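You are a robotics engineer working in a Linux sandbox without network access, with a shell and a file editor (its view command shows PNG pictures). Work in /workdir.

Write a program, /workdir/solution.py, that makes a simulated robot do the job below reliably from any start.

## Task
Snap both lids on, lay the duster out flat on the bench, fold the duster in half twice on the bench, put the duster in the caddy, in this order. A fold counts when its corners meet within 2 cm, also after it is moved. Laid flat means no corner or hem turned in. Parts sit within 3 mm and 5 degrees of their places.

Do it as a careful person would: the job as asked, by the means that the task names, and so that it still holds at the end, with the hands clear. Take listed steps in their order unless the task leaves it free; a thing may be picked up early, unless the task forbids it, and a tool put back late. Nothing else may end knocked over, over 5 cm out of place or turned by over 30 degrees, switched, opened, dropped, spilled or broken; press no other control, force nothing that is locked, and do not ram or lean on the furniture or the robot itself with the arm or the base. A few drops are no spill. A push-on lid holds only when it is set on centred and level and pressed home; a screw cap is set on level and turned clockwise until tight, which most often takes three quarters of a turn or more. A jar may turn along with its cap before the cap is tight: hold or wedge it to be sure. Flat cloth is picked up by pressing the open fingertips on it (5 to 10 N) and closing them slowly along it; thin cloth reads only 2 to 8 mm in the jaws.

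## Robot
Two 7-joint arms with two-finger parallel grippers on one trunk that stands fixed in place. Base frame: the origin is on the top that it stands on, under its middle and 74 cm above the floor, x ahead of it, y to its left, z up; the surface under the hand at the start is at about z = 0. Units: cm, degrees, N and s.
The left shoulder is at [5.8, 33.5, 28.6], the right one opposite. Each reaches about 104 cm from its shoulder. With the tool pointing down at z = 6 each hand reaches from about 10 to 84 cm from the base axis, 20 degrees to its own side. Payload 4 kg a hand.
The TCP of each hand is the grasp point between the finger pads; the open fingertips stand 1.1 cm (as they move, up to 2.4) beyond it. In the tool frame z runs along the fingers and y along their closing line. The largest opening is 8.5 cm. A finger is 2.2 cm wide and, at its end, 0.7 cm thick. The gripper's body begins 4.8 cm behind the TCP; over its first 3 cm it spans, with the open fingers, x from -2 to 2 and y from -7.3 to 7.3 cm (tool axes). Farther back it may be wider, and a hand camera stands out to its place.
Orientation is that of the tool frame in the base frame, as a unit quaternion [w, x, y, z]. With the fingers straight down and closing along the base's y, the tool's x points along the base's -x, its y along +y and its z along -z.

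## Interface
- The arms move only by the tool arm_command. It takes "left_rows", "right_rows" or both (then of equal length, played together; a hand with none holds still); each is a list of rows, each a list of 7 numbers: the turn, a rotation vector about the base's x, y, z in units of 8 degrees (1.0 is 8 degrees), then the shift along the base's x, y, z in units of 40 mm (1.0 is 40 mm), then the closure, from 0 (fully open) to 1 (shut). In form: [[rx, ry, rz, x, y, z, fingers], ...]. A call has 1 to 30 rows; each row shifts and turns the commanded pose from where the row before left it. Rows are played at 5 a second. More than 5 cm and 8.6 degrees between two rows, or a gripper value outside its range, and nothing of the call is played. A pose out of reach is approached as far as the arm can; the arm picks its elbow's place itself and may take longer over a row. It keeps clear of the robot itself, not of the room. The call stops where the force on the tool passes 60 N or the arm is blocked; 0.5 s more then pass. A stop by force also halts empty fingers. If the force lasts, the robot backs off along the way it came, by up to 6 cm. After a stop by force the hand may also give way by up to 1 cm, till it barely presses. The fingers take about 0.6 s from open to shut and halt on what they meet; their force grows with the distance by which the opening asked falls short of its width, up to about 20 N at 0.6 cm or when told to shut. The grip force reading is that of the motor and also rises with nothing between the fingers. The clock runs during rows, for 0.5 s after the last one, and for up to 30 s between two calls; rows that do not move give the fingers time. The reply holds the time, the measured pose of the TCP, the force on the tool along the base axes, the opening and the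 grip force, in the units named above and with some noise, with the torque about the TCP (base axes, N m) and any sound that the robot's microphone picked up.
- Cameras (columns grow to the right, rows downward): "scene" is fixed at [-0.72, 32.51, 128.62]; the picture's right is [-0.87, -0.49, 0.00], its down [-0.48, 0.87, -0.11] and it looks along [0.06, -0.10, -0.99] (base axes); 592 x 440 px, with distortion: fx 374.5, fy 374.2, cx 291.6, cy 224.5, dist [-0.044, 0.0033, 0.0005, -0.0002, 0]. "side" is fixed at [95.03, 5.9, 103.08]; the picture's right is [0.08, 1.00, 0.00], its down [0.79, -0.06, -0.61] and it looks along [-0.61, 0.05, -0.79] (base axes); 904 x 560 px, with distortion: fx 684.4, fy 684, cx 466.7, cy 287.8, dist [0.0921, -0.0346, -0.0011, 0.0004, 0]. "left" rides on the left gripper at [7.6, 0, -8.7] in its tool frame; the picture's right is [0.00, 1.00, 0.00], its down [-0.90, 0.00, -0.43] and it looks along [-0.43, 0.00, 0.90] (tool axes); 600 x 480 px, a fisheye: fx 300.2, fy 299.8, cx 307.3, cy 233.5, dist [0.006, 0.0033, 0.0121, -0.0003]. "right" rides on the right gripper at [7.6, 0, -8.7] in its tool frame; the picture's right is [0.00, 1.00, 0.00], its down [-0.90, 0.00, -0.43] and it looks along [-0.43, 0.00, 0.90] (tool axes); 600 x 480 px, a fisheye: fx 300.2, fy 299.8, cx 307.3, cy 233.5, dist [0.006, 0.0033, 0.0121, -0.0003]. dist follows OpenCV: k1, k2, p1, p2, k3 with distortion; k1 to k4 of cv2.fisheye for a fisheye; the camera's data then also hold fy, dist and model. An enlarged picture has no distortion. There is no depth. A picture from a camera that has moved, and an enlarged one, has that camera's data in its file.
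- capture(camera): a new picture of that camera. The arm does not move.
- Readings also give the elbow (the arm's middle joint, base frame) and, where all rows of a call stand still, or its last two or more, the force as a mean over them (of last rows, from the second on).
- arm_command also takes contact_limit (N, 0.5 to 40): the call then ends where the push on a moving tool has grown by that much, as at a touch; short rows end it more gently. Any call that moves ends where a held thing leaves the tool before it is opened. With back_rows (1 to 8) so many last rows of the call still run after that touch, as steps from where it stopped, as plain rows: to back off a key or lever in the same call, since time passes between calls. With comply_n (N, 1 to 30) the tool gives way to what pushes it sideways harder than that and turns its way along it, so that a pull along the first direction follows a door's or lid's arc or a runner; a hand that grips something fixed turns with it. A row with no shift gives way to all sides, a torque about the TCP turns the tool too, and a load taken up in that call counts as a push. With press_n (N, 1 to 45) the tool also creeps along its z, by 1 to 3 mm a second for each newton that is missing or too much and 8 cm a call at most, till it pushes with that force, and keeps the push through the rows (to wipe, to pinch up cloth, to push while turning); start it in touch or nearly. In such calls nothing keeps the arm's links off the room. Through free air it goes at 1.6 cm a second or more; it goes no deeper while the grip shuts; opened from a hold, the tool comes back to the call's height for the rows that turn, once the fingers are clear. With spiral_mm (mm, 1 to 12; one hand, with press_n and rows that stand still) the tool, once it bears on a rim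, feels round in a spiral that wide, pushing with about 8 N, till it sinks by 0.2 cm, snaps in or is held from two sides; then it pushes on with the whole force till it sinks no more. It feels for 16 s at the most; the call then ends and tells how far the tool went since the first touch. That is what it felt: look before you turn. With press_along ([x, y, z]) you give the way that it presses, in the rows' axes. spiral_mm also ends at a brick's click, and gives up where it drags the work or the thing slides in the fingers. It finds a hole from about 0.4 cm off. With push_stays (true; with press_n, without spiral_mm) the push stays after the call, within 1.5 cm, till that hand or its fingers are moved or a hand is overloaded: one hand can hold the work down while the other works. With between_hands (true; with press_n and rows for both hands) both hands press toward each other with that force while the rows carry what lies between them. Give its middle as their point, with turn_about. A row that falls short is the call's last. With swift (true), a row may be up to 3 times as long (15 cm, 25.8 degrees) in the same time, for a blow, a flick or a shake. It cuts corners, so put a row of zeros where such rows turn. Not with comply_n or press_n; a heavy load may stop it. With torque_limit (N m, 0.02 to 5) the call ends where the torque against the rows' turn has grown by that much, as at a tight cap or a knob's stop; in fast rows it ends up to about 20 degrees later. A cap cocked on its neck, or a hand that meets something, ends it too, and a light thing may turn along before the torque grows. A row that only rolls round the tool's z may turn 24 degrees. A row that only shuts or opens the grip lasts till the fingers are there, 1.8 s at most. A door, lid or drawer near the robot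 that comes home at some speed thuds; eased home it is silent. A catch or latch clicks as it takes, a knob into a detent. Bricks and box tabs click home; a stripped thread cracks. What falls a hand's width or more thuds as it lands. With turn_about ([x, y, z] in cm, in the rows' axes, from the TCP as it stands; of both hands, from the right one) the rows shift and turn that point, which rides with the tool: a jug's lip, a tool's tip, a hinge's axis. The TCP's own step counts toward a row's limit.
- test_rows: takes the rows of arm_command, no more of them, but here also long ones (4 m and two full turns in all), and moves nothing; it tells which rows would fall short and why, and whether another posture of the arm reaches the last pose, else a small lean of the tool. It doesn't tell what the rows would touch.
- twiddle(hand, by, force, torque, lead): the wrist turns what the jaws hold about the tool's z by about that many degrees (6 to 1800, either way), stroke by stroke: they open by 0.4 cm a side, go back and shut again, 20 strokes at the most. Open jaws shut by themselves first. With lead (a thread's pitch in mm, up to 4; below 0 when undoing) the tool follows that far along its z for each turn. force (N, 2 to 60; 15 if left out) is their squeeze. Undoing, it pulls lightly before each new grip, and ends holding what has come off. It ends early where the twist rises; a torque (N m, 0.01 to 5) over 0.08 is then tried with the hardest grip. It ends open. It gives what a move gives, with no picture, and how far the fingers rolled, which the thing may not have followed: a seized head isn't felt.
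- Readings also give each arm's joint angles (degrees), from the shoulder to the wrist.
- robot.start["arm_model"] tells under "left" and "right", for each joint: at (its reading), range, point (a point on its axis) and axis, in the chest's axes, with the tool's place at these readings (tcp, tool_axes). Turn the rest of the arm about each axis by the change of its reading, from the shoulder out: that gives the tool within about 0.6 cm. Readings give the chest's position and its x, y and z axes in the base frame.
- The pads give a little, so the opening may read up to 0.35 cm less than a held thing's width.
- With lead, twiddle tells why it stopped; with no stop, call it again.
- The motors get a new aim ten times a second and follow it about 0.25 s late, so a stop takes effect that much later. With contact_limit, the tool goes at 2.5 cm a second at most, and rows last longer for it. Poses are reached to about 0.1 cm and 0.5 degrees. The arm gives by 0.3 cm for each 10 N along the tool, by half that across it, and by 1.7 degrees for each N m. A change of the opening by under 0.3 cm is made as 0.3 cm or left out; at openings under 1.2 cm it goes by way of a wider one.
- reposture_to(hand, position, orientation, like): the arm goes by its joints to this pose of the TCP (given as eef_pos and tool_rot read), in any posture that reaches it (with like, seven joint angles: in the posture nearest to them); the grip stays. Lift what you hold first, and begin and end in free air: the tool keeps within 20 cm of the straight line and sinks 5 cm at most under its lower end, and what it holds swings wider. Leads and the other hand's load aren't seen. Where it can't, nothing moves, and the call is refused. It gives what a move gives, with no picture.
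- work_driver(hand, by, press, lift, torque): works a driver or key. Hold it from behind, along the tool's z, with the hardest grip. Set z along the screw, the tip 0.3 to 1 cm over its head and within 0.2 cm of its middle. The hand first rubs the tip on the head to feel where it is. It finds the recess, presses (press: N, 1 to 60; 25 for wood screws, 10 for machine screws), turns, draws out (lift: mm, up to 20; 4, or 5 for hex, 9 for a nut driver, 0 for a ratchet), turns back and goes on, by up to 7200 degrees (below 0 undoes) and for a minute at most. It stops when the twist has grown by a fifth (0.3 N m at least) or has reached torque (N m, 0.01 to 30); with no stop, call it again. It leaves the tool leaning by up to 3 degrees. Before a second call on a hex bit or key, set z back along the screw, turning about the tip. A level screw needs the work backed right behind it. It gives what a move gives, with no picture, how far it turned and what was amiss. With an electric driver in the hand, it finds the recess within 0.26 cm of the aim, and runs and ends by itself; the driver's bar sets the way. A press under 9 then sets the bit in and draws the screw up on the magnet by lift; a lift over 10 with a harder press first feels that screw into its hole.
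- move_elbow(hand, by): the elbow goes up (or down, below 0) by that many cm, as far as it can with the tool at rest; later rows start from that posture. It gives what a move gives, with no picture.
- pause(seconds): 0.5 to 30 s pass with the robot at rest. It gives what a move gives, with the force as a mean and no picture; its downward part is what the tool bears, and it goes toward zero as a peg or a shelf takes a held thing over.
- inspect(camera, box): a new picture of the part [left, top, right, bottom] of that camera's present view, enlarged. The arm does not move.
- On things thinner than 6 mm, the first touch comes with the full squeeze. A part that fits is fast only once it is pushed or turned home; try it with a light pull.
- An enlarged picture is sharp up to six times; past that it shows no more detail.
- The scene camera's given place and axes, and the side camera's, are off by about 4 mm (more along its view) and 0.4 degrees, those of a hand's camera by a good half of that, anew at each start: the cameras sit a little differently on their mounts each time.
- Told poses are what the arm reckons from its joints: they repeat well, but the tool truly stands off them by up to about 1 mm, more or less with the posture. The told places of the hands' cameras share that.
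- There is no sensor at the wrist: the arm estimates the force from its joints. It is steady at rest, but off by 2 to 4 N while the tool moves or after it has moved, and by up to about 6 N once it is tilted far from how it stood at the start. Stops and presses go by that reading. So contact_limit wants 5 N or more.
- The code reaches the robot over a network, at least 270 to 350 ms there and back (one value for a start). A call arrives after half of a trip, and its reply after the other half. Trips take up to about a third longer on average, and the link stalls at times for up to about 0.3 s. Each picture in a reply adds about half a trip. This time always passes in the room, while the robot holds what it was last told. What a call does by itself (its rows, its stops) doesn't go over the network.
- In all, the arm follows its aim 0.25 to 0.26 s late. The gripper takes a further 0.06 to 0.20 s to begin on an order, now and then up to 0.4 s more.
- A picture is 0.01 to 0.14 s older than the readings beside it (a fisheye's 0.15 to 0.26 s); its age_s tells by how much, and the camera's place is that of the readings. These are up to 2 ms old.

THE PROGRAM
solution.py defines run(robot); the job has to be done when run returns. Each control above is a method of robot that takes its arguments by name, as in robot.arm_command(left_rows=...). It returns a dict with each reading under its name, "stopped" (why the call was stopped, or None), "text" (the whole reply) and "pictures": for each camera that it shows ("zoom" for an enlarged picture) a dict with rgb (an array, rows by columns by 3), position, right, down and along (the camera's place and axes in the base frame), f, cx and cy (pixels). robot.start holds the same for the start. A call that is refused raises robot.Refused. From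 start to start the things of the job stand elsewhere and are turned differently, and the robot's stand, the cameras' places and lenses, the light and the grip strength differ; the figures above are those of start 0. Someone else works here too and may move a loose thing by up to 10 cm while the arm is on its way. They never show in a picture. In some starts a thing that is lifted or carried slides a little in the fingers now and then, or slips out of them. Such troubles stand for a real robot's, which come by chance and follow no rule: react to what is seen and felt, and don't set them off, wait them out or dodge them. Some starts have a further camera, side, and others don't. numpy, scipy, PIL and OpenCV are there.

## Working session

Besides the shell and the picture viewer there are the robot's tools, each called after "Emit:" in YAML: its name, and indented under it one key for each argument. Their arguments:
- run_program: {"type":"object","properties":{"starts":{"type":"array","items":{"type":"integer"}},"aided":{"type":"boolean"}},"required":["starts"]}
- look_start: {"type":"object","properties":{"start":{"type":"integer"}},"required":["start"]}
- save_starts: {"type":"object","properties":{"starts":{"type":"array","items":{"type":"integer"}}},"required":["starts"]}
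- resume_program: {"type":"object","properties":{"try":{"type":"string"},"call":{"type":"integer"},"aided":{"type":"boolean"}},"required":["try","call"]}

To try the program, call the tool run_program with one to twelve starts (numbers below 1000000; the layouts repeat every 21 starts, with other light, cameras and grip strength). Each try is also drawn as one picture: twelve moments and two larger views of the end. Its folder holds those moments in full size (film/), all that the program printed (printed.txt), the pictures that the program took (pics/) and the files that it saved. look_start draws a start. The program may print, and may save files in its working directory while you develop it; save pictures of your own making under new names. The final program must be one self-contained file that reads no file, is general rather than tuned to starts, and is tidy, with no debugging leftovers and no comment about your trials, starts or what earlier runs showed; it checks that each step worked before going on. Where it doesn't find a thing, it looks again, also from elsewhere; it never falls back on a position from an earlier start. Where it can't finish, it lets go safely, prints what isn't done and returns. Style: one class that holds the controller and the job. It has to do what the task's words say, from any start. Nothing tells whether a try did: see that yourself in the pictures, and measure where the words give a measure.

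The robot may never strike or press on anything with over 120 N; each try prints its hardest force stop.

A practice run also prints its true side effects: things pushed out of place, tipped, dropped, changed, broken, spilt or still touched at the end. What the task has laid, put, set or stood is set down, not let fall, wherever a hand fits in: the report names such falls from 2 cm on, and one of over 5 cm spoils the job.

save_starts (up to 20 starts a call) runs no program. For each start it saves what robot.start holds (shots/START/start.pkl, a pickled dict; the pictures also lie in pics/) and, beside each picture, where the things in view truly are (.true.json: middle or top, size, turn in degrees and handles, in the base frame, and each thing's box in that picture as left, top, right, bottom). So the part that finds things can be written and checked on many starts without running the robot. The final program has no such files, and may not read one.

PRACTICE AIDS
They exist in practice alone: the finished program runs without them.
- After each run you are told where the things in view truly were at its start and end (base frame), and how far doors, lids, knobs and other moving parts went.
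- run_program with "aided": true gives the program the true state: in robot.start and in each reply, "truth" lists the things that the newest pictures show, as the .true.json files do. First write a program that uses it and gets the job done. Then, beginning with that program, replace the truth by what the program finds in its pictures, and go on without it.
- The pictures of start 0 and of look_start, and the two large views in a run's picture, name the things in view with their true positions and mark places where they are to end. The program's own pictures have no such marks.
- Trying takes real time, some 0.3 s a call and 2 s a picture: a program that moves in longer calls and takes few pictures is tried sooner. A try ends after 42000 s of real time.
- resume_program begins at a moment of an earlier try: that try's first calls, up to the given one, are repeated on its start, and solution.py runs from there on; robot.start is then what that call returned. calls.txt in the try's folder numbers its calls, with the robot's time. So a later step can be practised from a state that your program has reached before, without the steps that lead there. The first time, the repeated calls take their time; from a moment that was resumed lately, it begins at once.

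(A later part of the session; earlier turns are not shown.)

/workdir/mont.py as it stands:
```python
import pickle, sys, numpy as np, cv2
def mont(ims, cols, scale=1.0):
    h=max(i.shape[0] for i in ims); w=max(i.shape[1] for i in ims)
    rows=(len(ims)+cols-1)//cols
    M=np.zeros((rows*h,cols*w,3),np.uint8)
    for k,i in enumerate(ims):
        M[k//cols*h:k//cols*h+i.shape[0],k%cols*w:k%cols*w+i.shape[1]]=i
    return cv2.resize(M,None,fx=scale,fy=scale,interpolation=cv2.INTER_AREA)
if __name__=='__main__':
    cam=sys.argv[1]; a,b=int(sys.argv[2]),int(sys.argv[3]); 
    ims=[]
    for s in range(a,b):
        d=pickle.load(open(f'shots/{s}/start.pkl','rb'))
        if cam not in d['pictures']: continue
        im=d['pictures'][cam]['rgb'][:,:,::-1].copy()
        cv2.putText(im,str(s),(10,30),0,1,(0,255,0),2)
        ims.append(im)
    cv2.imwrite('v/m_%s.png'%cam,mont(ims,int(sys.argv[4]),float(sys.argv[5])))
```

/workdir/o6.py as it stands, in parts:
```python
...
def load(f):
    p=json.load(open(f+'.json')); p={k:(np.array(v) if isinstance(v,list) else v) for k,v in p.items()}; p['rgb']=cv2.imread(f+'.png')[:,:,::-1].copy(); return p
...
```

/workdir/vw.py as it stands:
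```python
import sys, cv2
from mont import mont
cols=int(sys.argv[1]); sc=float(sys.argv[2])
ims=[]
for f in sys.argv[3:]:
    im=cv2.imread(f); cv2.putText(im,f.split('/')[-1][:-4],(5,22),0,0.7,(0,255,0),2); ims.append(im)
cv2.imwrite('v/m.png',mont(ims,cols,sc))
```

View /workdir/runs/069_start21/film.png

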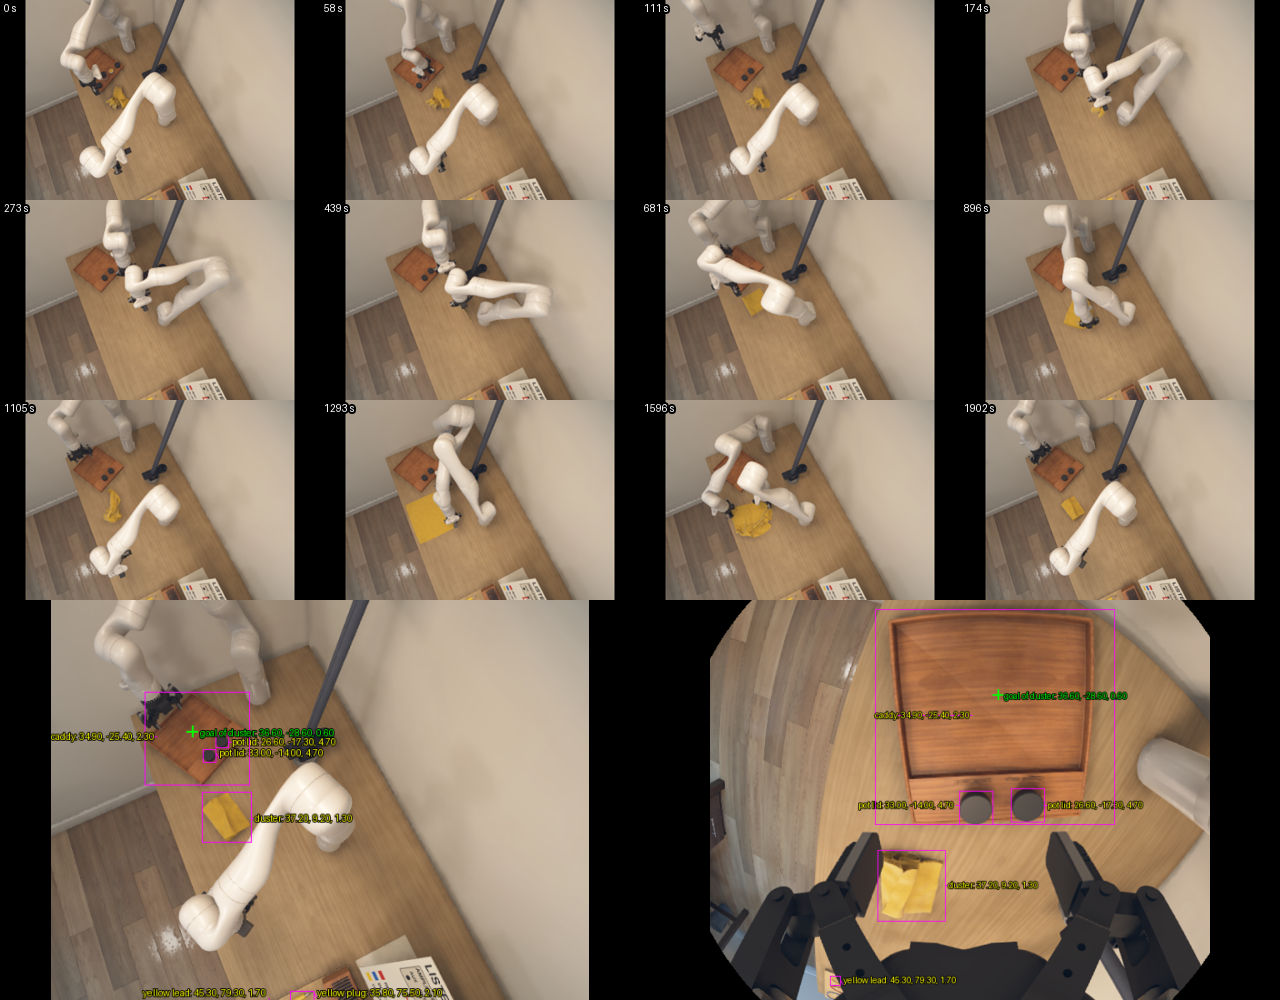

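```bash
cd /workdir; grep -n "Caddy gone\|^CADDY\|CHECK stow" runs/069_start22/log.txt runs/069_start36/log.txt | cut -c1-150; grep -n -B3 "Caddy gone at hang" runs/069_start{22,36}/log.txt | cut -c1-230; ls runs/069_start36/pics | head; tail -5 runs/069_start36/calls.txt | cut -c1-200; cat ld.py
```

```text
runs/069_start22/log.txt:11:CADDY [ 0.   0.1 -0. ] true [ 39.5 -25.6  89. ]
runs/069_start22/log.txt:18:CADDY [-0.1  0.4 -0.1] true [ 39.5 -25.6  89. ]
runs/069_start22/log.txt:39:CADDY [-0.2  0.4 -0.1] true [ 39.5 -25.6  89. ]
runs/069_start22/log.txt:60:CADDY [-0.1  0.4  0.1] true [ 39.5 -25.6  89. ]
runs/069_start22/log.txt:259:NOTE Caddy gone at hang
runs/069_start22/log.txt:262:CHECK stow None
runs/069_start22/log.txt:312:NOTE Caddy gone
runs/069_start22/log.txt:314:CADDY None true [ 49.7 -20.7  88. ]
runs/069_start22/log.txt:316:CADDY [-0.1  0.4 -0.3] true [ 49.7 -20.7  88. ]
runs/069_start22/log.txt:557:CHECK stow (np.float64(1.85), np.True_, array([15.9, 13.7, 16.2, 13.8]))
runs/069_start22/log.txt:573:NOTE Caddy gone
runs/069_start22/log.txt:575:CADDY [-0.2  0.3 -0.6] true [ 44.1 -20.5  87. ]
runs/069_start36/log.txt:11:CADDY [ 0.  -0.1  0.2] true [ 31.8 -35.2  78. ]
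runs/069_start36/log.txt:18:CADDY [ 0.6 -0.1  0.3] true [ 31.8 -35.2  78. ]
runs/069_start36/log.txt:46:CADDY [0.5 0.  0.3] true [ 31.7 -35.3  78. ]
runs/069_start36/log.txt:67:CADDY [ 0.6 -0.   0.2] true [ 31.7 -35.3  78. ]
runs/069_start36/log.txt:442:NOTE Caddy gone at hang
runs/069_start36/log.txt:445:CHECK stow None
runs/069_start36/log.txt:1033:NOTE Caddy gone at hang
runs/069_start36/log.txt:1036:CHECK stow None
runs/069_start36/log.txt:1363:NOTE Caddy gone at hang
runs/069_start36/log.txt:1366:CHECK stow None
runs/069_start22/log.txt-256-PINCH scoop 0 [0.4, 0.43] [-6, -6]
runs/069_start22/log.txt-257-  . t=540.5 (977s) L [31.8, -18.8, 24.7] y-91 l10 F[2, 0, -1] w0.4 g23.2 R [32.2, -31.2, 24.6] y-271 l10 F[-1, -2, 0] w0.43 g24.9 
runs/069_start22/log.txt-258-GAPS hang along [-0.1 -0.   0.   0.1] across [-0.1 -0.3  0.4  0. ] z [24.6 24.3 24.6 24.3] top 24.6 max 0.8
runs/069_start22/log.txt:259:NOTE Caddy gone at hang
--
runs/069_start36/log.txt-439-  . t=925.0 (1862s) L [26.6, -25.2, 24.6] y-102 l7 F[0, 2, -1] w0.39 g29.9 R [24.6, -37.4, 24.7] y-282 l11 F[1, 1, 0] w0.39 g28.9 
runs/069_start36/log.txt-440-  . t=926.1 (1866s) L [26.6, -25.2, 24.6] y-102 l7 F[0, 2, -1] w0.39 g29.7 R [24.6, -37.4, 24.7] y-282 l11 F[1, 1, 0] w0.39 g29.7 
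runs/069_start36/log.txt-441-GAPS hang along [-0.1  0.   0.1  0.1] across [-0.2  0.2 -0.  -0. ] z [24.8 24.8 24.6 24.3] top 24.8 max 0.5
runs/069_start36/log.txt:442:NOTE Caddy gone at hang
--
runs/069_start36/log.txt-1030-  . t=2190.8 (4721s) L [26.6, -25.2, 24.7] y-102 l10 F[1, 2, 1] w0.39 g24.3 R [24.6, -37.5, 24.6] y-282 l10 F[1, 2, -1] w0.48 g23.1 
runs/069_start36/log.txt-1031-  . t=2191.8 (4725s) L [26.6, -25.2, 24.7] y-102 l10 F[1, 2, 1] w0.39 g24.5 R [24.6, -37.5, 24.6] y-282 l10 F[1, 2, -1] w0.48 g23.8 
runs/069_start36/log.txt-1032-GAPS hang along [-0.  -0.2 -0.   0.3] across [-0.5  0.1 -0.   0.5] z [23.2 24.5 24.7 24.8] top 24.8 max 1.9
runs/069_start36/log.txt:1033:NOTE Caddy gone at hang
--
runs/069_start36/log.txt-1360-  . t=2884.8 (6612s) L [26.7, -25.3, 24.6] y-102 l7 F[1, 2, 0] w0.45 g19.1 R [24.7, -37.3, 24.7] y-282 l11 F[1, 1, 0] w0.45 g26.5 
runs/069_start36/log.txt-1361-  . t=2885.8 (6618s) L [26.7, -25.3, 24.6] y-102 l7 F[1, 2, 0] w0.45 g19.2 R [24.7, -37.3, 24.7] y-282 l11 F[1, 1, 0] w0.45 g26.8 
runs/069_start36/log.txt-1362-GAPS hang along [-0.   0.   0.1 -0.1] across [ 0.1 -0.2 -0.2  0.4] z [24.3 24.2 24.1 24.1] top 24.7 max 0.6
runs/069_start36/log.txt:1363:NOTE Caddy gone at hang
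000_left.json
000_left.png
000_right.json
000_right.png
000_scene.json
000_scene.png
000_side.json
000_side.png
005_left.json
005_left.png
986 2885.8 s arm_command
987 2886.1 s capture
988 2890.6 s arm_command
989 2894.4 s arm_command
990 2898.2 s arm_command
import json, numpy as np, cv2, glob
from base import *
def load(f):
    f=f.replace('.png','')
    c=json.load(open(f+'.json'))
    c={k:(np.array(v) if isinstance(v,list) else v) for k,v in c.items()}
    c['rgb']=cv2.imread(f+'.png')[:,:,::-1].copy()
    return c
def ortho(cam, x0,x1,y0,y1,z,res):
    X,Y=np.meshgrid(np.arange(x0,x1,res),np.arange(y0,y1,res),indexing='ij')
    u=project(cam,np.stack([X,Y,np.full_like(X,z)],-1)).astype(np.float32)
    return cv2.remap(cam['rgb'],u[...,0],u[...,1],cv2.INTER_LINEAR)
```

```bash
cd /workdir; sed -n 545,575p runs/069_start22/log.txt | cut -c1-250; ls runs/069_start22/pics/*.png | awk -F/ '{print $NF}' | tr '\n' ' ' | cut -c1-1500; grep -c . runs/069_start22/calls.txt; grep -n "capture" runs/069_start22/calls.txt | awk '$2>520 && $2<600 || $2>1100 && $2<1260' | tr '\n' ';'
```

```text
  . t=1199.5 (2196s) L [56.8, 11.4, 3.3] y-90 l29 F[0, -1, -3] w0.4 g33.0 R [56.9, -1.1, 3.4] y-270 l29 F[0, -2, 4] w0.43 g23.7 
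  . t=1201.1 (2202s) L [56.8, 11.5, 3.3] y-90 l29 F[0, -1, -3] w0.4 g32.5 R [56.9, -1.1, 3.4] y-270 l29 F[0, -2, 4] w0.43 g23.4 
DUSTER shut own [[56.7, -2.8, 3.4], [56.9, -2.5, 3.5], [56.7, -2.9, 2.9], [56.7, -3.1, 2.6]] open 0.24 top 3.5 sides 0.4 0.7 0.4 0.9 diag 0.5 1.1
PINCH scoop 0 [0.4, 0.43] [-6, -6]
  . t=1207.0 (2228s) L [63.6, -14.4, 24.7] y-92 l16 F[1, -1, -1] w0.4 g32.5 R [63.9, -27.0, 24.6] y-272 l4 F[1, -1, 0] w0.43 g23.6 
GAPS hang along [ 0.1  0.  -0.  -0.1] across [-0.1 -0.3  0.1  0.3] z [24.6 24.8 24.2 24. ] top 24.8 max 1.0
  . t=1214.2 (2262s) L [48.4, -13.8, 4.1] y-92 l21 F[2, 0, 1] w0.4 g32.7 R [47.9, -26.6, 4.0] y-272 l21 F[2, 1, 3] w0.43 g24.1 
GAPS laid along [ 0.3  0.2 -0.2 -0.3] across [-0.  -0.3  0.1  0.3] z [3.8 4.1 3.5 3.4] top 4.1 max 1.0
  . t=1221.1 (2285s) L [46.0, -13.8, 9.8] y-92 l8 F[1, 0, -2] w3.04 g0.0 R [45.5, -26.5, 9.8] y-272 l8 F[0, -1, 1] w3.01 g0.0 
  . t=1222.2 (2285s) L [46.0, -13.7, 10.6] y-92 l8 F[0, 0, -2] w3.04 g0.1 R [45.6, -26.5, 10.7] y-272 l8 F[0, -2, 0] w3.01 g0.0 
  . t=1226.5 (2288s) L [39.9, 45.0, 26.0] y-92 l0 F[1, -1, -1] w8.53 g0.1 R [44.4, -20.5, 34.9] y-180 l0 F[-1, 0, 1] w8.53 g0.0 
GAPS stow along [ 0.4  0.4 -0.3 -0.6] across [-0.2 -0.4  0.1  0.4] z [0.7 0.9 1.  1.3] top 3.1 max 1.3
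CHECK stow (np.float64(1.85), np.True_, array([15.9, 13.7, 16.2, 13.8]))
REPOSTURE right [10.9, 8.3, -10.7, 106.9, 1.5, 65.0, -22.2] clock: 1229.8
left_eef_pos: [39.88, 45.03, 25.98]
left_tool_rot: [0.001, 0.724, 0.69, 0.001]
left_contact_force: [0.8, -0.9, -0.9]
left_ft_torque: [0.19, -0.17, 0.11]
left_gripper_width: 8.53
left_gri
  . t=1231.9 (2291s) L [40.0, 45.0, 26.0] y-93 l0 F[1, -2, -1] w8.53 g0.0 R [44.5, -20.2, 34.9] y-180 l0 F[-1, -1, 1] w8.53 g0.0 
DUSTER look own [[45.2, -28.1, 0.7], [45.2, -27.9, 0.9], [45.9, -28.4, 1.0], [46.2, -28.7, 1.3]] open 0.23 top 3.1 sides 0.3 0.9 0.5 1.3 diag 0.8 1.3
SHAPE 0 area 232 faults 0.63 17.15 misses 0 t 1231.9
NOTE draw back
  . t=1238.4 (2296s) L [48.4, -24.2, 2.1] y-180 l0 F[2, 0, 2] w8.56 g0.5 R [61.9, -33.0, 26.0] y-180 l0 F[-2, -1, 0] w8.53 g0.0 
  . t=1239.5 (2300s) L [48.4, -24.2, 2.0] y-180 l0 F[1, 1, 6] w8.56 g1.2 OFF0.6 
  . t=1243.6 (2312s) L [38.3, -24.2, 3.9] y-180 l0 F[1, 0, -1] w8.53 g0.0 
  . t=1248.7 (2314s) L [39.9, 45.0, 26.1] y-180 l0 F[1, -1, -1] w8.53 g0.1 R [44.5, -20.2, 35.0] y-180 l0 F[1, -1, 1] w8.53 g0.0 
NOTE Caddy gone
  . t=1250.9 (2316s) L [40.0, 45.0, 26.0] y-180 l0 F[1, 0, -1] w8.53 g0.1 R [44.5, -20.2, 35.0] y-180 l0 F[1, 0, 1] w8.53 g0.1 
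CADDY [-0.2  0.3 -0.6] true [ 44.1 -20.5  87. ]
000_left.png 000_right.png 000_scene.png 000_side.png 006_left.png 016_right.png 020_right.png 027_right.png 041_right.png 044_right.png 051_right.png 064_right.png 066_left.png 081_left.png 095_left.png 111_left.png 132_left.png 140_left.png 141_right.png 154_left.png 160_left.png 163_left.png 164_right.png 168_left.png 169_right.png 176_left.png 186_left.png 189_left.png 190_right.png 194_left.png 195_right.png 202_left.png 213_left.png 220_right.png 224_left.png 236_left.png 253_left.png 259_left.png 260_right.png 266_left.png 268_right.png 270_right.png 276_left.png 292_left.png 299_left.png 300_right.png 305_left.png 312_left.png 330_left.png 336_left.png 337_right.png 348_left.png 355_left.png 356_right.png 368_left.png 376_left.png 378_left.png 379_right.png 384_left.png 386_left.png 387_right.png 393_left.png 395_left.png 396_right.png 400_left.png 401_right.png 407_left.png 417_left.png 419_left.png 420_right.png 424_left.png 425_right.png 432_left.png 442_left.png 448_right.png 454_right.png 457_right.png 462_right.png 464_right.png 478_left.png 490_left.png 505_left.png 519_left.png 534_left.png 547_left.png 560_left.png 574_left.png 581_left.png 594_left.png 610_left.png 623_left.png 639_left.png 652_left.png 664_left.png 678_left.png 691_left.png 705_left.png 719_left.png 725_left.png 740_left.png 756_left.png 763_left.png 764_right.png 775_left.png 792_left.png 808_left.png 826_left.png 842_left.png 850_left.png 851_right.png 863_left.png 
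809
179:179 540.9 s capture;183:183 553.6 s capture;194:194 587.6 s capture;363:363 1100.9 s capture;365:365 1107.1 s capture;366:366 1107.7 s capture;370:370 1127.5 s capture;371:371 1128.1 s capture;377:377 1148.8 s capture;387:387 1183.8 s capture;393:393 1207.3 s capture;398:398 1226.8 s capture;401:401 1232.3 s capture;406:406 1249.0 s capture;408:408 1251.2 s capture;
```

```bash
cd /workdir; ls runs/069_start36/pics/*right.png | awk -F/ '{print $NF}' | tr '\n' ' '; python3 - <<'E'
import json,glob,numpy as np
for f in sorted(glob.glob('runs/069_start36/pics/*right.json')):
    p=json.load(open(f))['position']
    if 28<p[2]<38 and p[1]<-35: print(f,np.round(p))
E
python3 vw.py 3 0.7 runs/069_start22/pics/220_right.png runs/069_start22/pics/224_left.png runs/069_start22/pics/448_right.png runs/069_start22/pics/454_right.png runs/069_start36/pics/$(ls runs/069_start36/pics | grep right.png | sort -n | tail -1) runs/069_start22/pics/268_right.png
```

```text
000_right.png 014_right.png 018_right.png 025_right.png 040_right.png 044_right.png 051_right.png 064_right.png 1007_right.png 1012_right.png 1030_right.png 1035_right.png 1058_right.png 229_right.png 296_right.png 319_right.png 324_right.png 344_right.png 349_right.png 372_right.png 604_right.png 655_right.png 751_right.png 771_right.png 777_right.png 794_right.png 799_right.png 822_right.png 935_right.png 987_right.png runs/069_start36/pics/1058_right.json [ 24. -46.  33.]
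runs/069_start36/pics/372_right.json [ 24. -46.  33.]
runs/069_start36/pics/822_right.json [ 24. -46.  33.]
```

View /workdir/v/m.png

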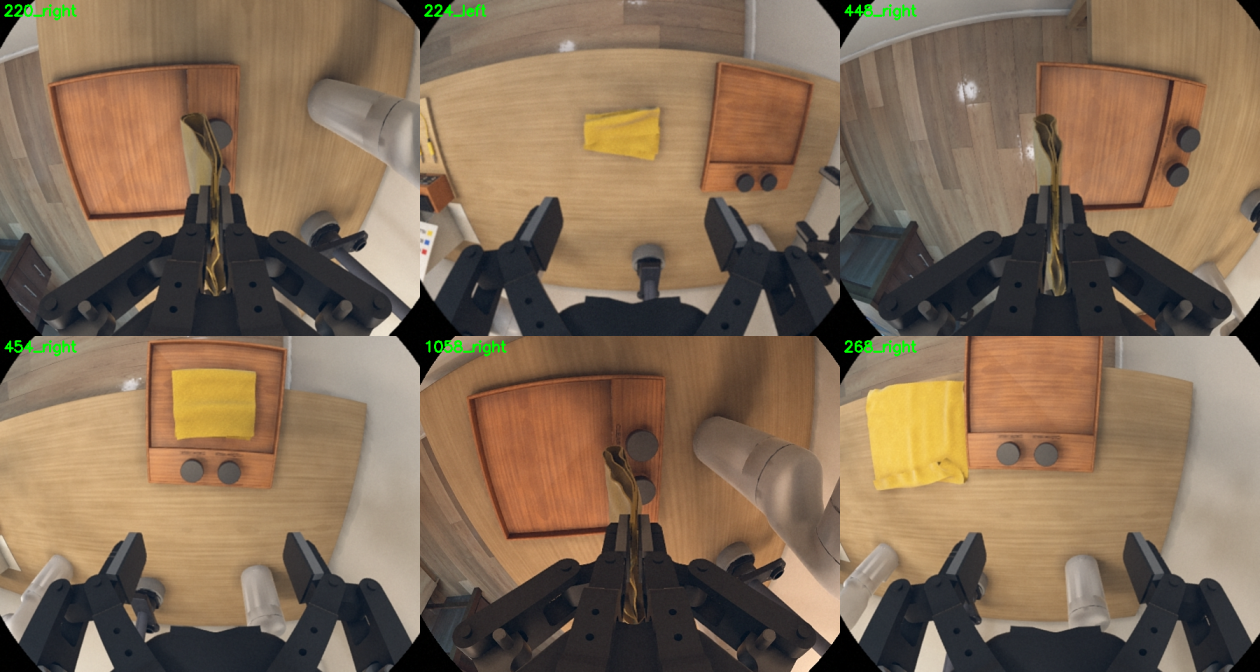

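```bash
cd /workdir; sed -n 286,316p runs/069_start22/log.txt | cut -c1-260; python3 vw.py 3 0.7 runs/069_start22/pics/{236_left,253_left,259_left,260_right,266_left,270_right}.png
```

```text
  . t=601.6 (1153s) L [48.4, 18.8, 4.2] y-153 l0 F[1, 0, 0] w0.28 g3.1 R [29.4, 9.2, 4.3] y-153 l0 F[0, -1, 1] w0.28 g32.6 
DUSTER pinched own [[49.5, 18.9, 0.1], [32.7, 10.4, 1.6], [27.6, 13.9, 0.5], [36.3, 31.4, 2.3]] open 0.39 top 4.5 sides 18.9 6.3 19.6 18.3 diag 22.5 21.3
PINCH {'left': (0, 0.28, 3.1), 'right': (0, 0.28, 32.6)}
  . t=606.6 (1170s) L [16.8, 18.2, 31.4] y-90 l0 F[1, 0, -1] w0.25 g32.5 R [16.8, -2.7, 31.5] y-90 l0 F[1, -1, 1] w0.28 g32.5 
  . t=609.9 (1184s) L [16.8, 22.5, 31.5] y-90 l0 F[0, -2, -1] w0.25 g32.7 R [16.8, -6.8, 31.7] y-90 l0 F[0, 2, 0] w0.28 g32.7 {'contact_limit': 5} stopped in row 12 (right hand): the force on the tool changed by as much as was asked; the commanded pose now lie
SPAN 21.0 29.5 [ 0.4 -2.5 -0.6] [0.5 2.  0. ]
  . t=617.0 (1207s) L [57.9, 22.2, 30.8] y-90 l0 F[1, -2, -1] w0.25 g32.8 R [58.0, -6.7, 30.7] y-90 l0 F[1, 0, 0] w0.28 g33.0 
  . t=622.8 (1229s) L [28.6, 22.0, 4.1] y-90 l8 F[0, -1, -1] w0.25 g32.7 R [28.4, -6.7, 3.8] y-90 l15 F[0, 1, 0] w0.28 g32.8 
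  . t=624.2 (1234s) L [25.7, 22.1, 2.8] y-90 l5 F[2, 0, 0] w0.25 g32.7 R [25.7, -6.5, 2.8] y-90 l0 F[2, 0, 7] w0.31 g32.9 
  . t=628.1 (1243s) L [25.6, 22.2, 5.5] y-90 l5 F[1, -1, -1] w4.93 g0.2 R [25.6, -6.7, 5.3] y-90 l0 F[1, 0, 1] w4.87 g0.1 
  . t=632.4 (1246s) L [38.5, 7.8, 35.0] y-180 l0 F[0, 0, -1] w8.53 g0.1 R [38.0, -21.1, 26.0] y-90 l0 F[1, -1, 2] w8.53 g0.0 
DUSTER look own [[28.3, 23.3, 0.3], [31.4, -4.3, 0.3], [46.9, -12.1, 0.9], [51.6, 17.8, 0.1]] open 0.78 top 2.4 sides 27.8 17.4 30.3 23.9 diag 40.0 29.9
SHAPE 2 area 795 faults 0.94 9.0 misses 0 t 632.4
NOTE by hem
  . t=638.0 (1250s) L [46.4, 14.3, 1.8] y-188 l0 F[0, 1, -1] w8.53 g0.1 R [43.3, -7.3, 3.0] y-188 l0 F[-3, -6, 27] w8.59 g1.7 OFF1.1 
  . t=639.1 (1252s) L [46.4, 14.3, 1.4] y-188 l0 F[-1, 1, -1] w8.53 g0.0 R [43.3, -7.6, 2.8] y-188 l0 F[-8, -9, 31] w8.68 g2.7 OFF1.4 
  . t=640.2 (1255s) L [46.4, 14.3, 1.2] y-188 l0 F[-1, 1, 4] w8.53 g0.1 
  . t=644.4 (1264s) L [53.2, 18.6, 3.6] y-180 l0 F[1, 0, -1] w8.53 g0.0 R [53.3, -3.1, 3.9] y-180 l0 F[1, -1, 0] w8.53 g0.0 
  . t=650.3 (1267s) L [56.7, 21.2, 6.4] y-90 l28 F[0, 0, -2] w8.53 g0.1 R [56.8, -5.7, 6.3] y-270 l28 F[1, -3, 1] w8.53 g0.0 
NOTE far [[57.4, 22.7], [57.8, -7.7]]
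  . t=659.3 (1281s) L [56.8, 20.7, 2.9] y-90 l28 F[1, 1, 0] w0.19 g32.3 R [56.9, -5.7, 2.8] y-270 l28 F[-2, -3, 2] w0.0 g25.5 
  . t=660.8 (1284s) L [56.8, 20.7, 2.9] y-90 l28 F[1, 1, 0] w0.19 g33.4 R [56.9, -5.7, 2.8] y-270 l28 F[-2, -3, 2] w0.0 g25.5 
DUSTER shut own [[33.2, 26.5, 0.4], [37.7, -0.7, 0.2], [54.0, -7.3, 1.6], [56.7, 22.3, 2.7]] open 0.8 top 2.7 sides 27.6 17.6 29.7 24.0 diag 39.7 29.9
PINCH scoop 0 [0.19, 0.0] [0, 0]
  . t=667.5 (1296s) L [56.7, 20.8, 6.4] y-90 l28 F[1, 1, -2] w8.49 g0.0 R [56.8, -5.7, 6.4] y-270 l28 F[0, -3, 1] w8.53 g0.2 
  . t=672.1 (1298s) L [39.4, 7.9, 34.9] y-180 l0 F[1, 0, -2] w8.49 g0.1 R [38.0, -20.8, 25.9] y-270 l0 F[1, 0, 1] w8.53 g0.0 
NOTE Caddy gone
  . t=676.6 (1301s) L [40.0, 45.1, 26.0] y-180 l0 F[0, 0, -2] w8.49 g0.0 R [39.8, -25.3, 35.0] y-180 l0 F[1, -1, 0] w8.53 g0.0 
CADDY None true [ 49.7 -20.7  88. ]
  . t=679.1 (1303s) L [39.9, 45.1, 26.0] y-180 l0 F[1, 0, -2] w8.49 g0.0 R [44.5, -20.2, 36.9] y-180 l0 F[1, -2, 1] w8.53 g0.0 
CADDY [-0.1  0.4 -0.3] true [ 49.7 -20.7  88. ]
```

View /workdir/v/m.png

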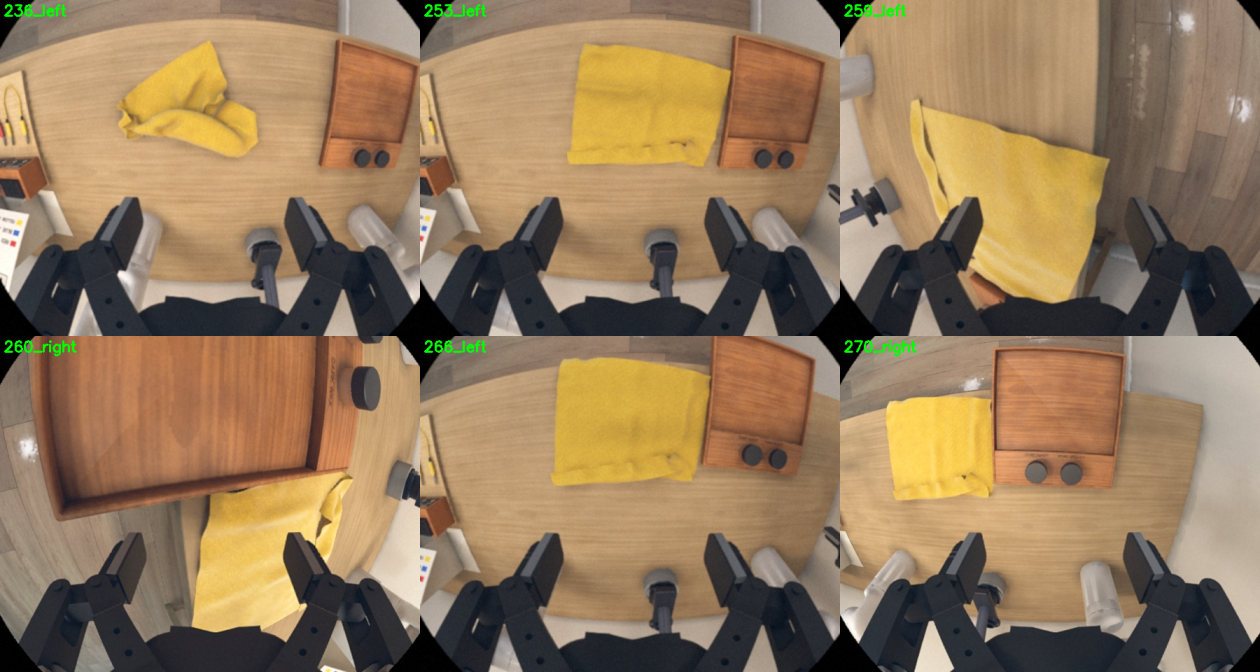

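```bash
cd /workdir; for s in 36 26 22 29; do grep -B1 "^SHAPE.*area \(9[5-9].\|10..\)" runs/069_start$s/log.txt | grep -v "^--" | paste - - | sed "s/DUSTER look own/$s/; s/misses.*//; s/diag.*SHAPE//" | cut -c1-220; done; ls runs/069_start36/v*.png | awk -F/ '{print $NF}' | tr '\n' ' '
```

```text
36 [[54.5, -7.4, 0.5], [52.9, 22.9, 1.2], [22.7, 23.7, 0.1], [23.1, -7.1, 0.7]] open 0.98 top 1.2 sides 30.4 30.2 30.8 31.4  11 area 984 faults 1.41 0.92 
36 [[22.5, 23.7, 0.1], [53.9, 23.9, 0.1], [54.4, -7.2, 0.5], [23.3, -7.4, 0.1]] open 1.0 top 0.9 sides 31.4 31.1 31.1 31.1  15 area 988 faults 0.7 0.47 
36 [[53.8, -8.0, 0.4], [52.1, 21.9, 0.9], [22.8, 24.0, 0.1], [22.2, -6.6, 0.9]] open 1.0 top 1.0 sides 30.0 29.4 30.6 31.6  17 area 987 faults 1.69 1.19 
36 [[23.3, 23.9, 0.1], [54.1, 22.6, 0.1], [54.5, -7.8, 0.5], [23.0, -7.0, 0.1]] open 1.0 top 1.2 sides 30.8 30.4 31.5 30.9  20 area 985 faults 1.09 0.72 
36 [[22.8, -6.9, 0.1], [22.6, 23.6, 0.1], [54.0, 24.4, 0.2], [54.4, -6.9, 0.1]] open 0.99 top 1.4 sides 30.5 31.4 31.3 31.6  26 area 983 faults 0.78 0.61 
36 [[23.2, -6.9, 0.1], [53.4, -5.5, 0.8], [54.1, 24.9, 0.2], [22.7, 23.6, 0.7]] open 0.99 top 0.8 sides 30.2 30.4 31.4 30.5  8 area 986 faults 1.29 0.88 
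36 [[54.0, 24.6, 0.1], [54.6, -6.6, 0.1], [23.3, -7.2, 0.1], [22.8, 23.7, 0.1]] open 0.98 top 0.7 sides 31.2 31.3 30.9 31.2  11 area 985 faults 0.72 0.48 
26 [[52.5, 32.5, 0.1], [53.8, 1.2, 0.1], [23.2, -0.5, 1.4], [23.7, 29.9, 2.3]] open 0.99 top 2.3 sides 31.3 30.7 30.4 29.0  4 area 1020 faults 1.85 1.43 
26 [[24.1, 31.3, 0.1], [23.4, 0.2, 0.8], [54.7, -1.4, 0.1], [55.6, 30.2, 0.1]] open 1.0 top 0.8 sides 31.1 31.3 31.6 31.5  5 area 1029 faults 0.55 1.05 
26 [[20.8, 31.4, 0.1], [20.4, 0.0, 0.8], [51.8, -0.9, 0.1], [52.1, 30.7, 0.1]] open 1.0 top 0.8 sides 31.4 31.4 31.6 31.3  6 area 1030 faults 0.54 1.18 
26 [[54.6, 33.0, 0.1], [55.8, 1.5, 0.1], [24.3, 0.1, 0.5], [24.4, 31.2, 1.7]] open 1.0 top 1.7 sides 31.5 31.5 31.1 30.3  7 area 1034 faults 0.87 1.13 
26 [[51.3, 33.0, 0.1], [52.6, 1.6, 0.1], [21.0, 0.1, 0.5], [21.1, 31.2, 1.7]] open 1.0 top 1.7 sides 31.4 31.6 31.1 30.3  8 area 1035 faults 0.83 1.22 
26 [[23.0, 31.1, 1.4], [23.5, 0.2, 1.9], [52.1, -2.2, 0.1], [53.6, 29.7, 0.1]] open 0.99 top 1.9 sides 30.9 28.8 31.9 30.7  9 area 1016 faults 1.46 1.36 
26 [[53.0, 34.5, 0.1], [55.4, 2.9, 0.2], [24.2, 0.2, 0.5], [23.7, 30.8, 1.6]] open 1.0 top 1.6 sides 31.7 31.3 30.6 29.6  10 area 1025 faults 1.07 1.03 
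26 [[50.2, 34.4, 0.1], [52.5, 3.0, 0.3], [21.3, 0.1, 0.5], [20.6, 30.8, 1.6]] open 1.0 top 1.6 sides 31.5 31.3 30.7 29.9  11 area 1032 faults 1.2 1.18 
26 [[22.9, 31.4, 0.8], [24.0, 1.1, 1.5], [53.6, -0.5, 0.1], [54.1, 30.9, 0.1]] open 1.0 top 1.5 sides 30.3 29.7 31.4 31.2  12 area 1025 faults 0.9 1.02 
26 [[55.4, 0.1, 1.0], [53.9, 31.1, 1.9], [23.9, 31.4, 0.4], [24.2, 0.2, 0.1]] open 1.0 top 1.9 sides 31.0 30.0 31.2 31.2  10 area 1022 faults 1.35 1.11 
26 [[51.9, 0.5, 1.1], [50.2, 31.3, 1.9], [20.2, 31.5, 0.4], [20.7, 0.2, 0.1]] open 1.0 top 1.9 sides 30.9 30.0 31.3 31.2  11 area 1022 faults 1.46 1.15 
26 [[54.7, -0.9, 0.1], [23.1, -0.4, 0.1], [23.8, 31.1, 0.1], [55.1, 30.1, 0.8]] open 1.0 top 0.8 sides 31.6 31.5 31.3 31.0  13 area 1030 faults 0.97 1.53 
26 [[51.7, -0.8, 0.1], [20.2, -0.4, 0.1], [20.8, 31.0, 0.1], [52.3, 30.0, 0.8]] open 1.0 top 0.8 sides 31.5 31.4 31.5 30.8  14 area 1030 faults 0.82 1.36 
26 [[24.3, 0.2, 0.4], [55.7, 1.1, 1.4], [55.6, 32.0, 0.1], [24.1, 31.2, 0.1]] open 1.0 top 1.4 sides 31.4 30.9 31.5 31.0  15 area 1024 faults 0.61 1.03 
26 [[20.7, 0.1, 0.5], [52.0, 1.4, 1.4], [51.8, 32.2, 0.1], [20.2, 31.3, 0.1]] open 1.0 top 1.4 sides 31.3 30.8 31.6 31.2  16 area 1026 faults 0.72 1.08 
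26 [[53.3, 0.3, 0.1], [22.8, 1.4, 0.6], [22.2, 31.4, 1.3], [52.4, 31.9, 0.6]] open 0.96 top 1.7 sides 30.5 30.0 30.2 31.6  6 area 999 faults 0.91 0.86 
22 [[23.4, 23.6, 0.1], [54.7, 23.1, 0.1], [54.3, -7.9, 0.7], [23.2, -7.7, 0.3]] open 1.0 top 1.0 sides 31.3 31.0 31.1 31.3  5 area 1006 faults 0.85 0.84 
22 [[53.5, 30.2, 0.6], [22.4, 28.0, 1.3], [23.6, -3.0, 0.8], [54.6, -0.7, 0.1]] open 0.99 top 1.3 sides 31.2 31.0 31.1 30.9  9 area 1013 faults 0.79 1.1 
22 [[22.3, 27.8, 0.3], [53.8, 28.2, 0.1], [54.4, -3.0, 0.6], [23.0, -3.0, 0.9]] open 1.0 top 1.0 sides 31.5 31.2 31.4 30.8  10 area 1015 faults 0.63 1.03 
22 [[52.0, -4.2, 0.1], [21.1, -1.3, 1.0], [22.7, 28.7, 0.8], [52.5, 25.7, 1.3]] open 0.99 top 1.3 sides 31.0 30.0 30.0 29.9  29 area 1002 faults 1.37 0.97 
29 [[22.5, 28.2, 0.1], [22.6, -2.7, 0.1], [53.8, -3.0, 0.1], [54.1, 27.9, 0.4]] open 1.0 top 0.9 sides 30.9 31.2 30.9 31.6  4 area 1002 faults 1.04 0.83 
29 [[53.7, 29.3, 0.1], [54.6, -2.1, 0.2], [23.4, -3.5, 0.5], [22.1, 27.7, 0.1]] open 0.99 top 0.7 sides 31.4 31.2 31.2 31.6  5 area 1001 faults 0.54 0.66 
v08_plan.png v09_plan.png v100_plan.png v101_hem.png v102_corner.png v103_corner.png v104_flat.png v105_slid.png v106_corner.png v107_corner.png v108_corner.png v109_corner.png v10_plan.png v110_fold1.png v111_slid.png v112_corner.png v113_corner.png v114_corner.png v115_corner.png v116_fold2.png v117_slid.png v118_plan.png v11_plan.png v12_plan.png v13_plan.png v14_plan.png v15_plan.png v16_plan.png v17_plan.png v18_hem.png v19_corner.png v20_corner.png v21_plan.png v22_plan.png v23_plan.png v24_hem.png v25_corner.png v26_corner.png v27_flat.png v28_slid.png v29_corner.png v30_corner.png v31_corner.png v32_corner.png v33_fold1.png v34_slid.png v35_corner.png v36_corner.png v37_corner.png v38_corner.png v39_fold2.png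 v40_slid.png v41_plan.png v42_plan.png v43_plan.png v44_plan.png v45_back.png v46_plan.png v47_plan.png v48_plan.png v49_plan.png v50_plan.png v51_plan.png v52_plan.png v53_plan.png v54_plan.png v55_plan.png v56_plan.png v57_plan.png v58_hem.png v59_corner.png v60_corner.png v61_plan.png v62_plan.png v63_hem.png v64_corner.png v65_corner.png v66_plan.png v67_plan.png v68_plan.png v69_plan.png v70_plan.png v71_hem.png v72_corner.png v73_corner.png v74_flat.png v75_slid.png v76_corner.png v77_corner.png v78_corner.png v79_corner.png v80_fold1.png v81_slid.png v82_corner.png v83_corner.png v84_corner.png v85_corner.png v86_fold2.png v87_slid.png v88_plan.png v89_plan.png v90_plan.png v91_plan.png v92_plan.png v93_plan.png v94_plan.png v95_plan.png v96_hem.png v97_corner.png v98_corner.png v99_plan.png 
```

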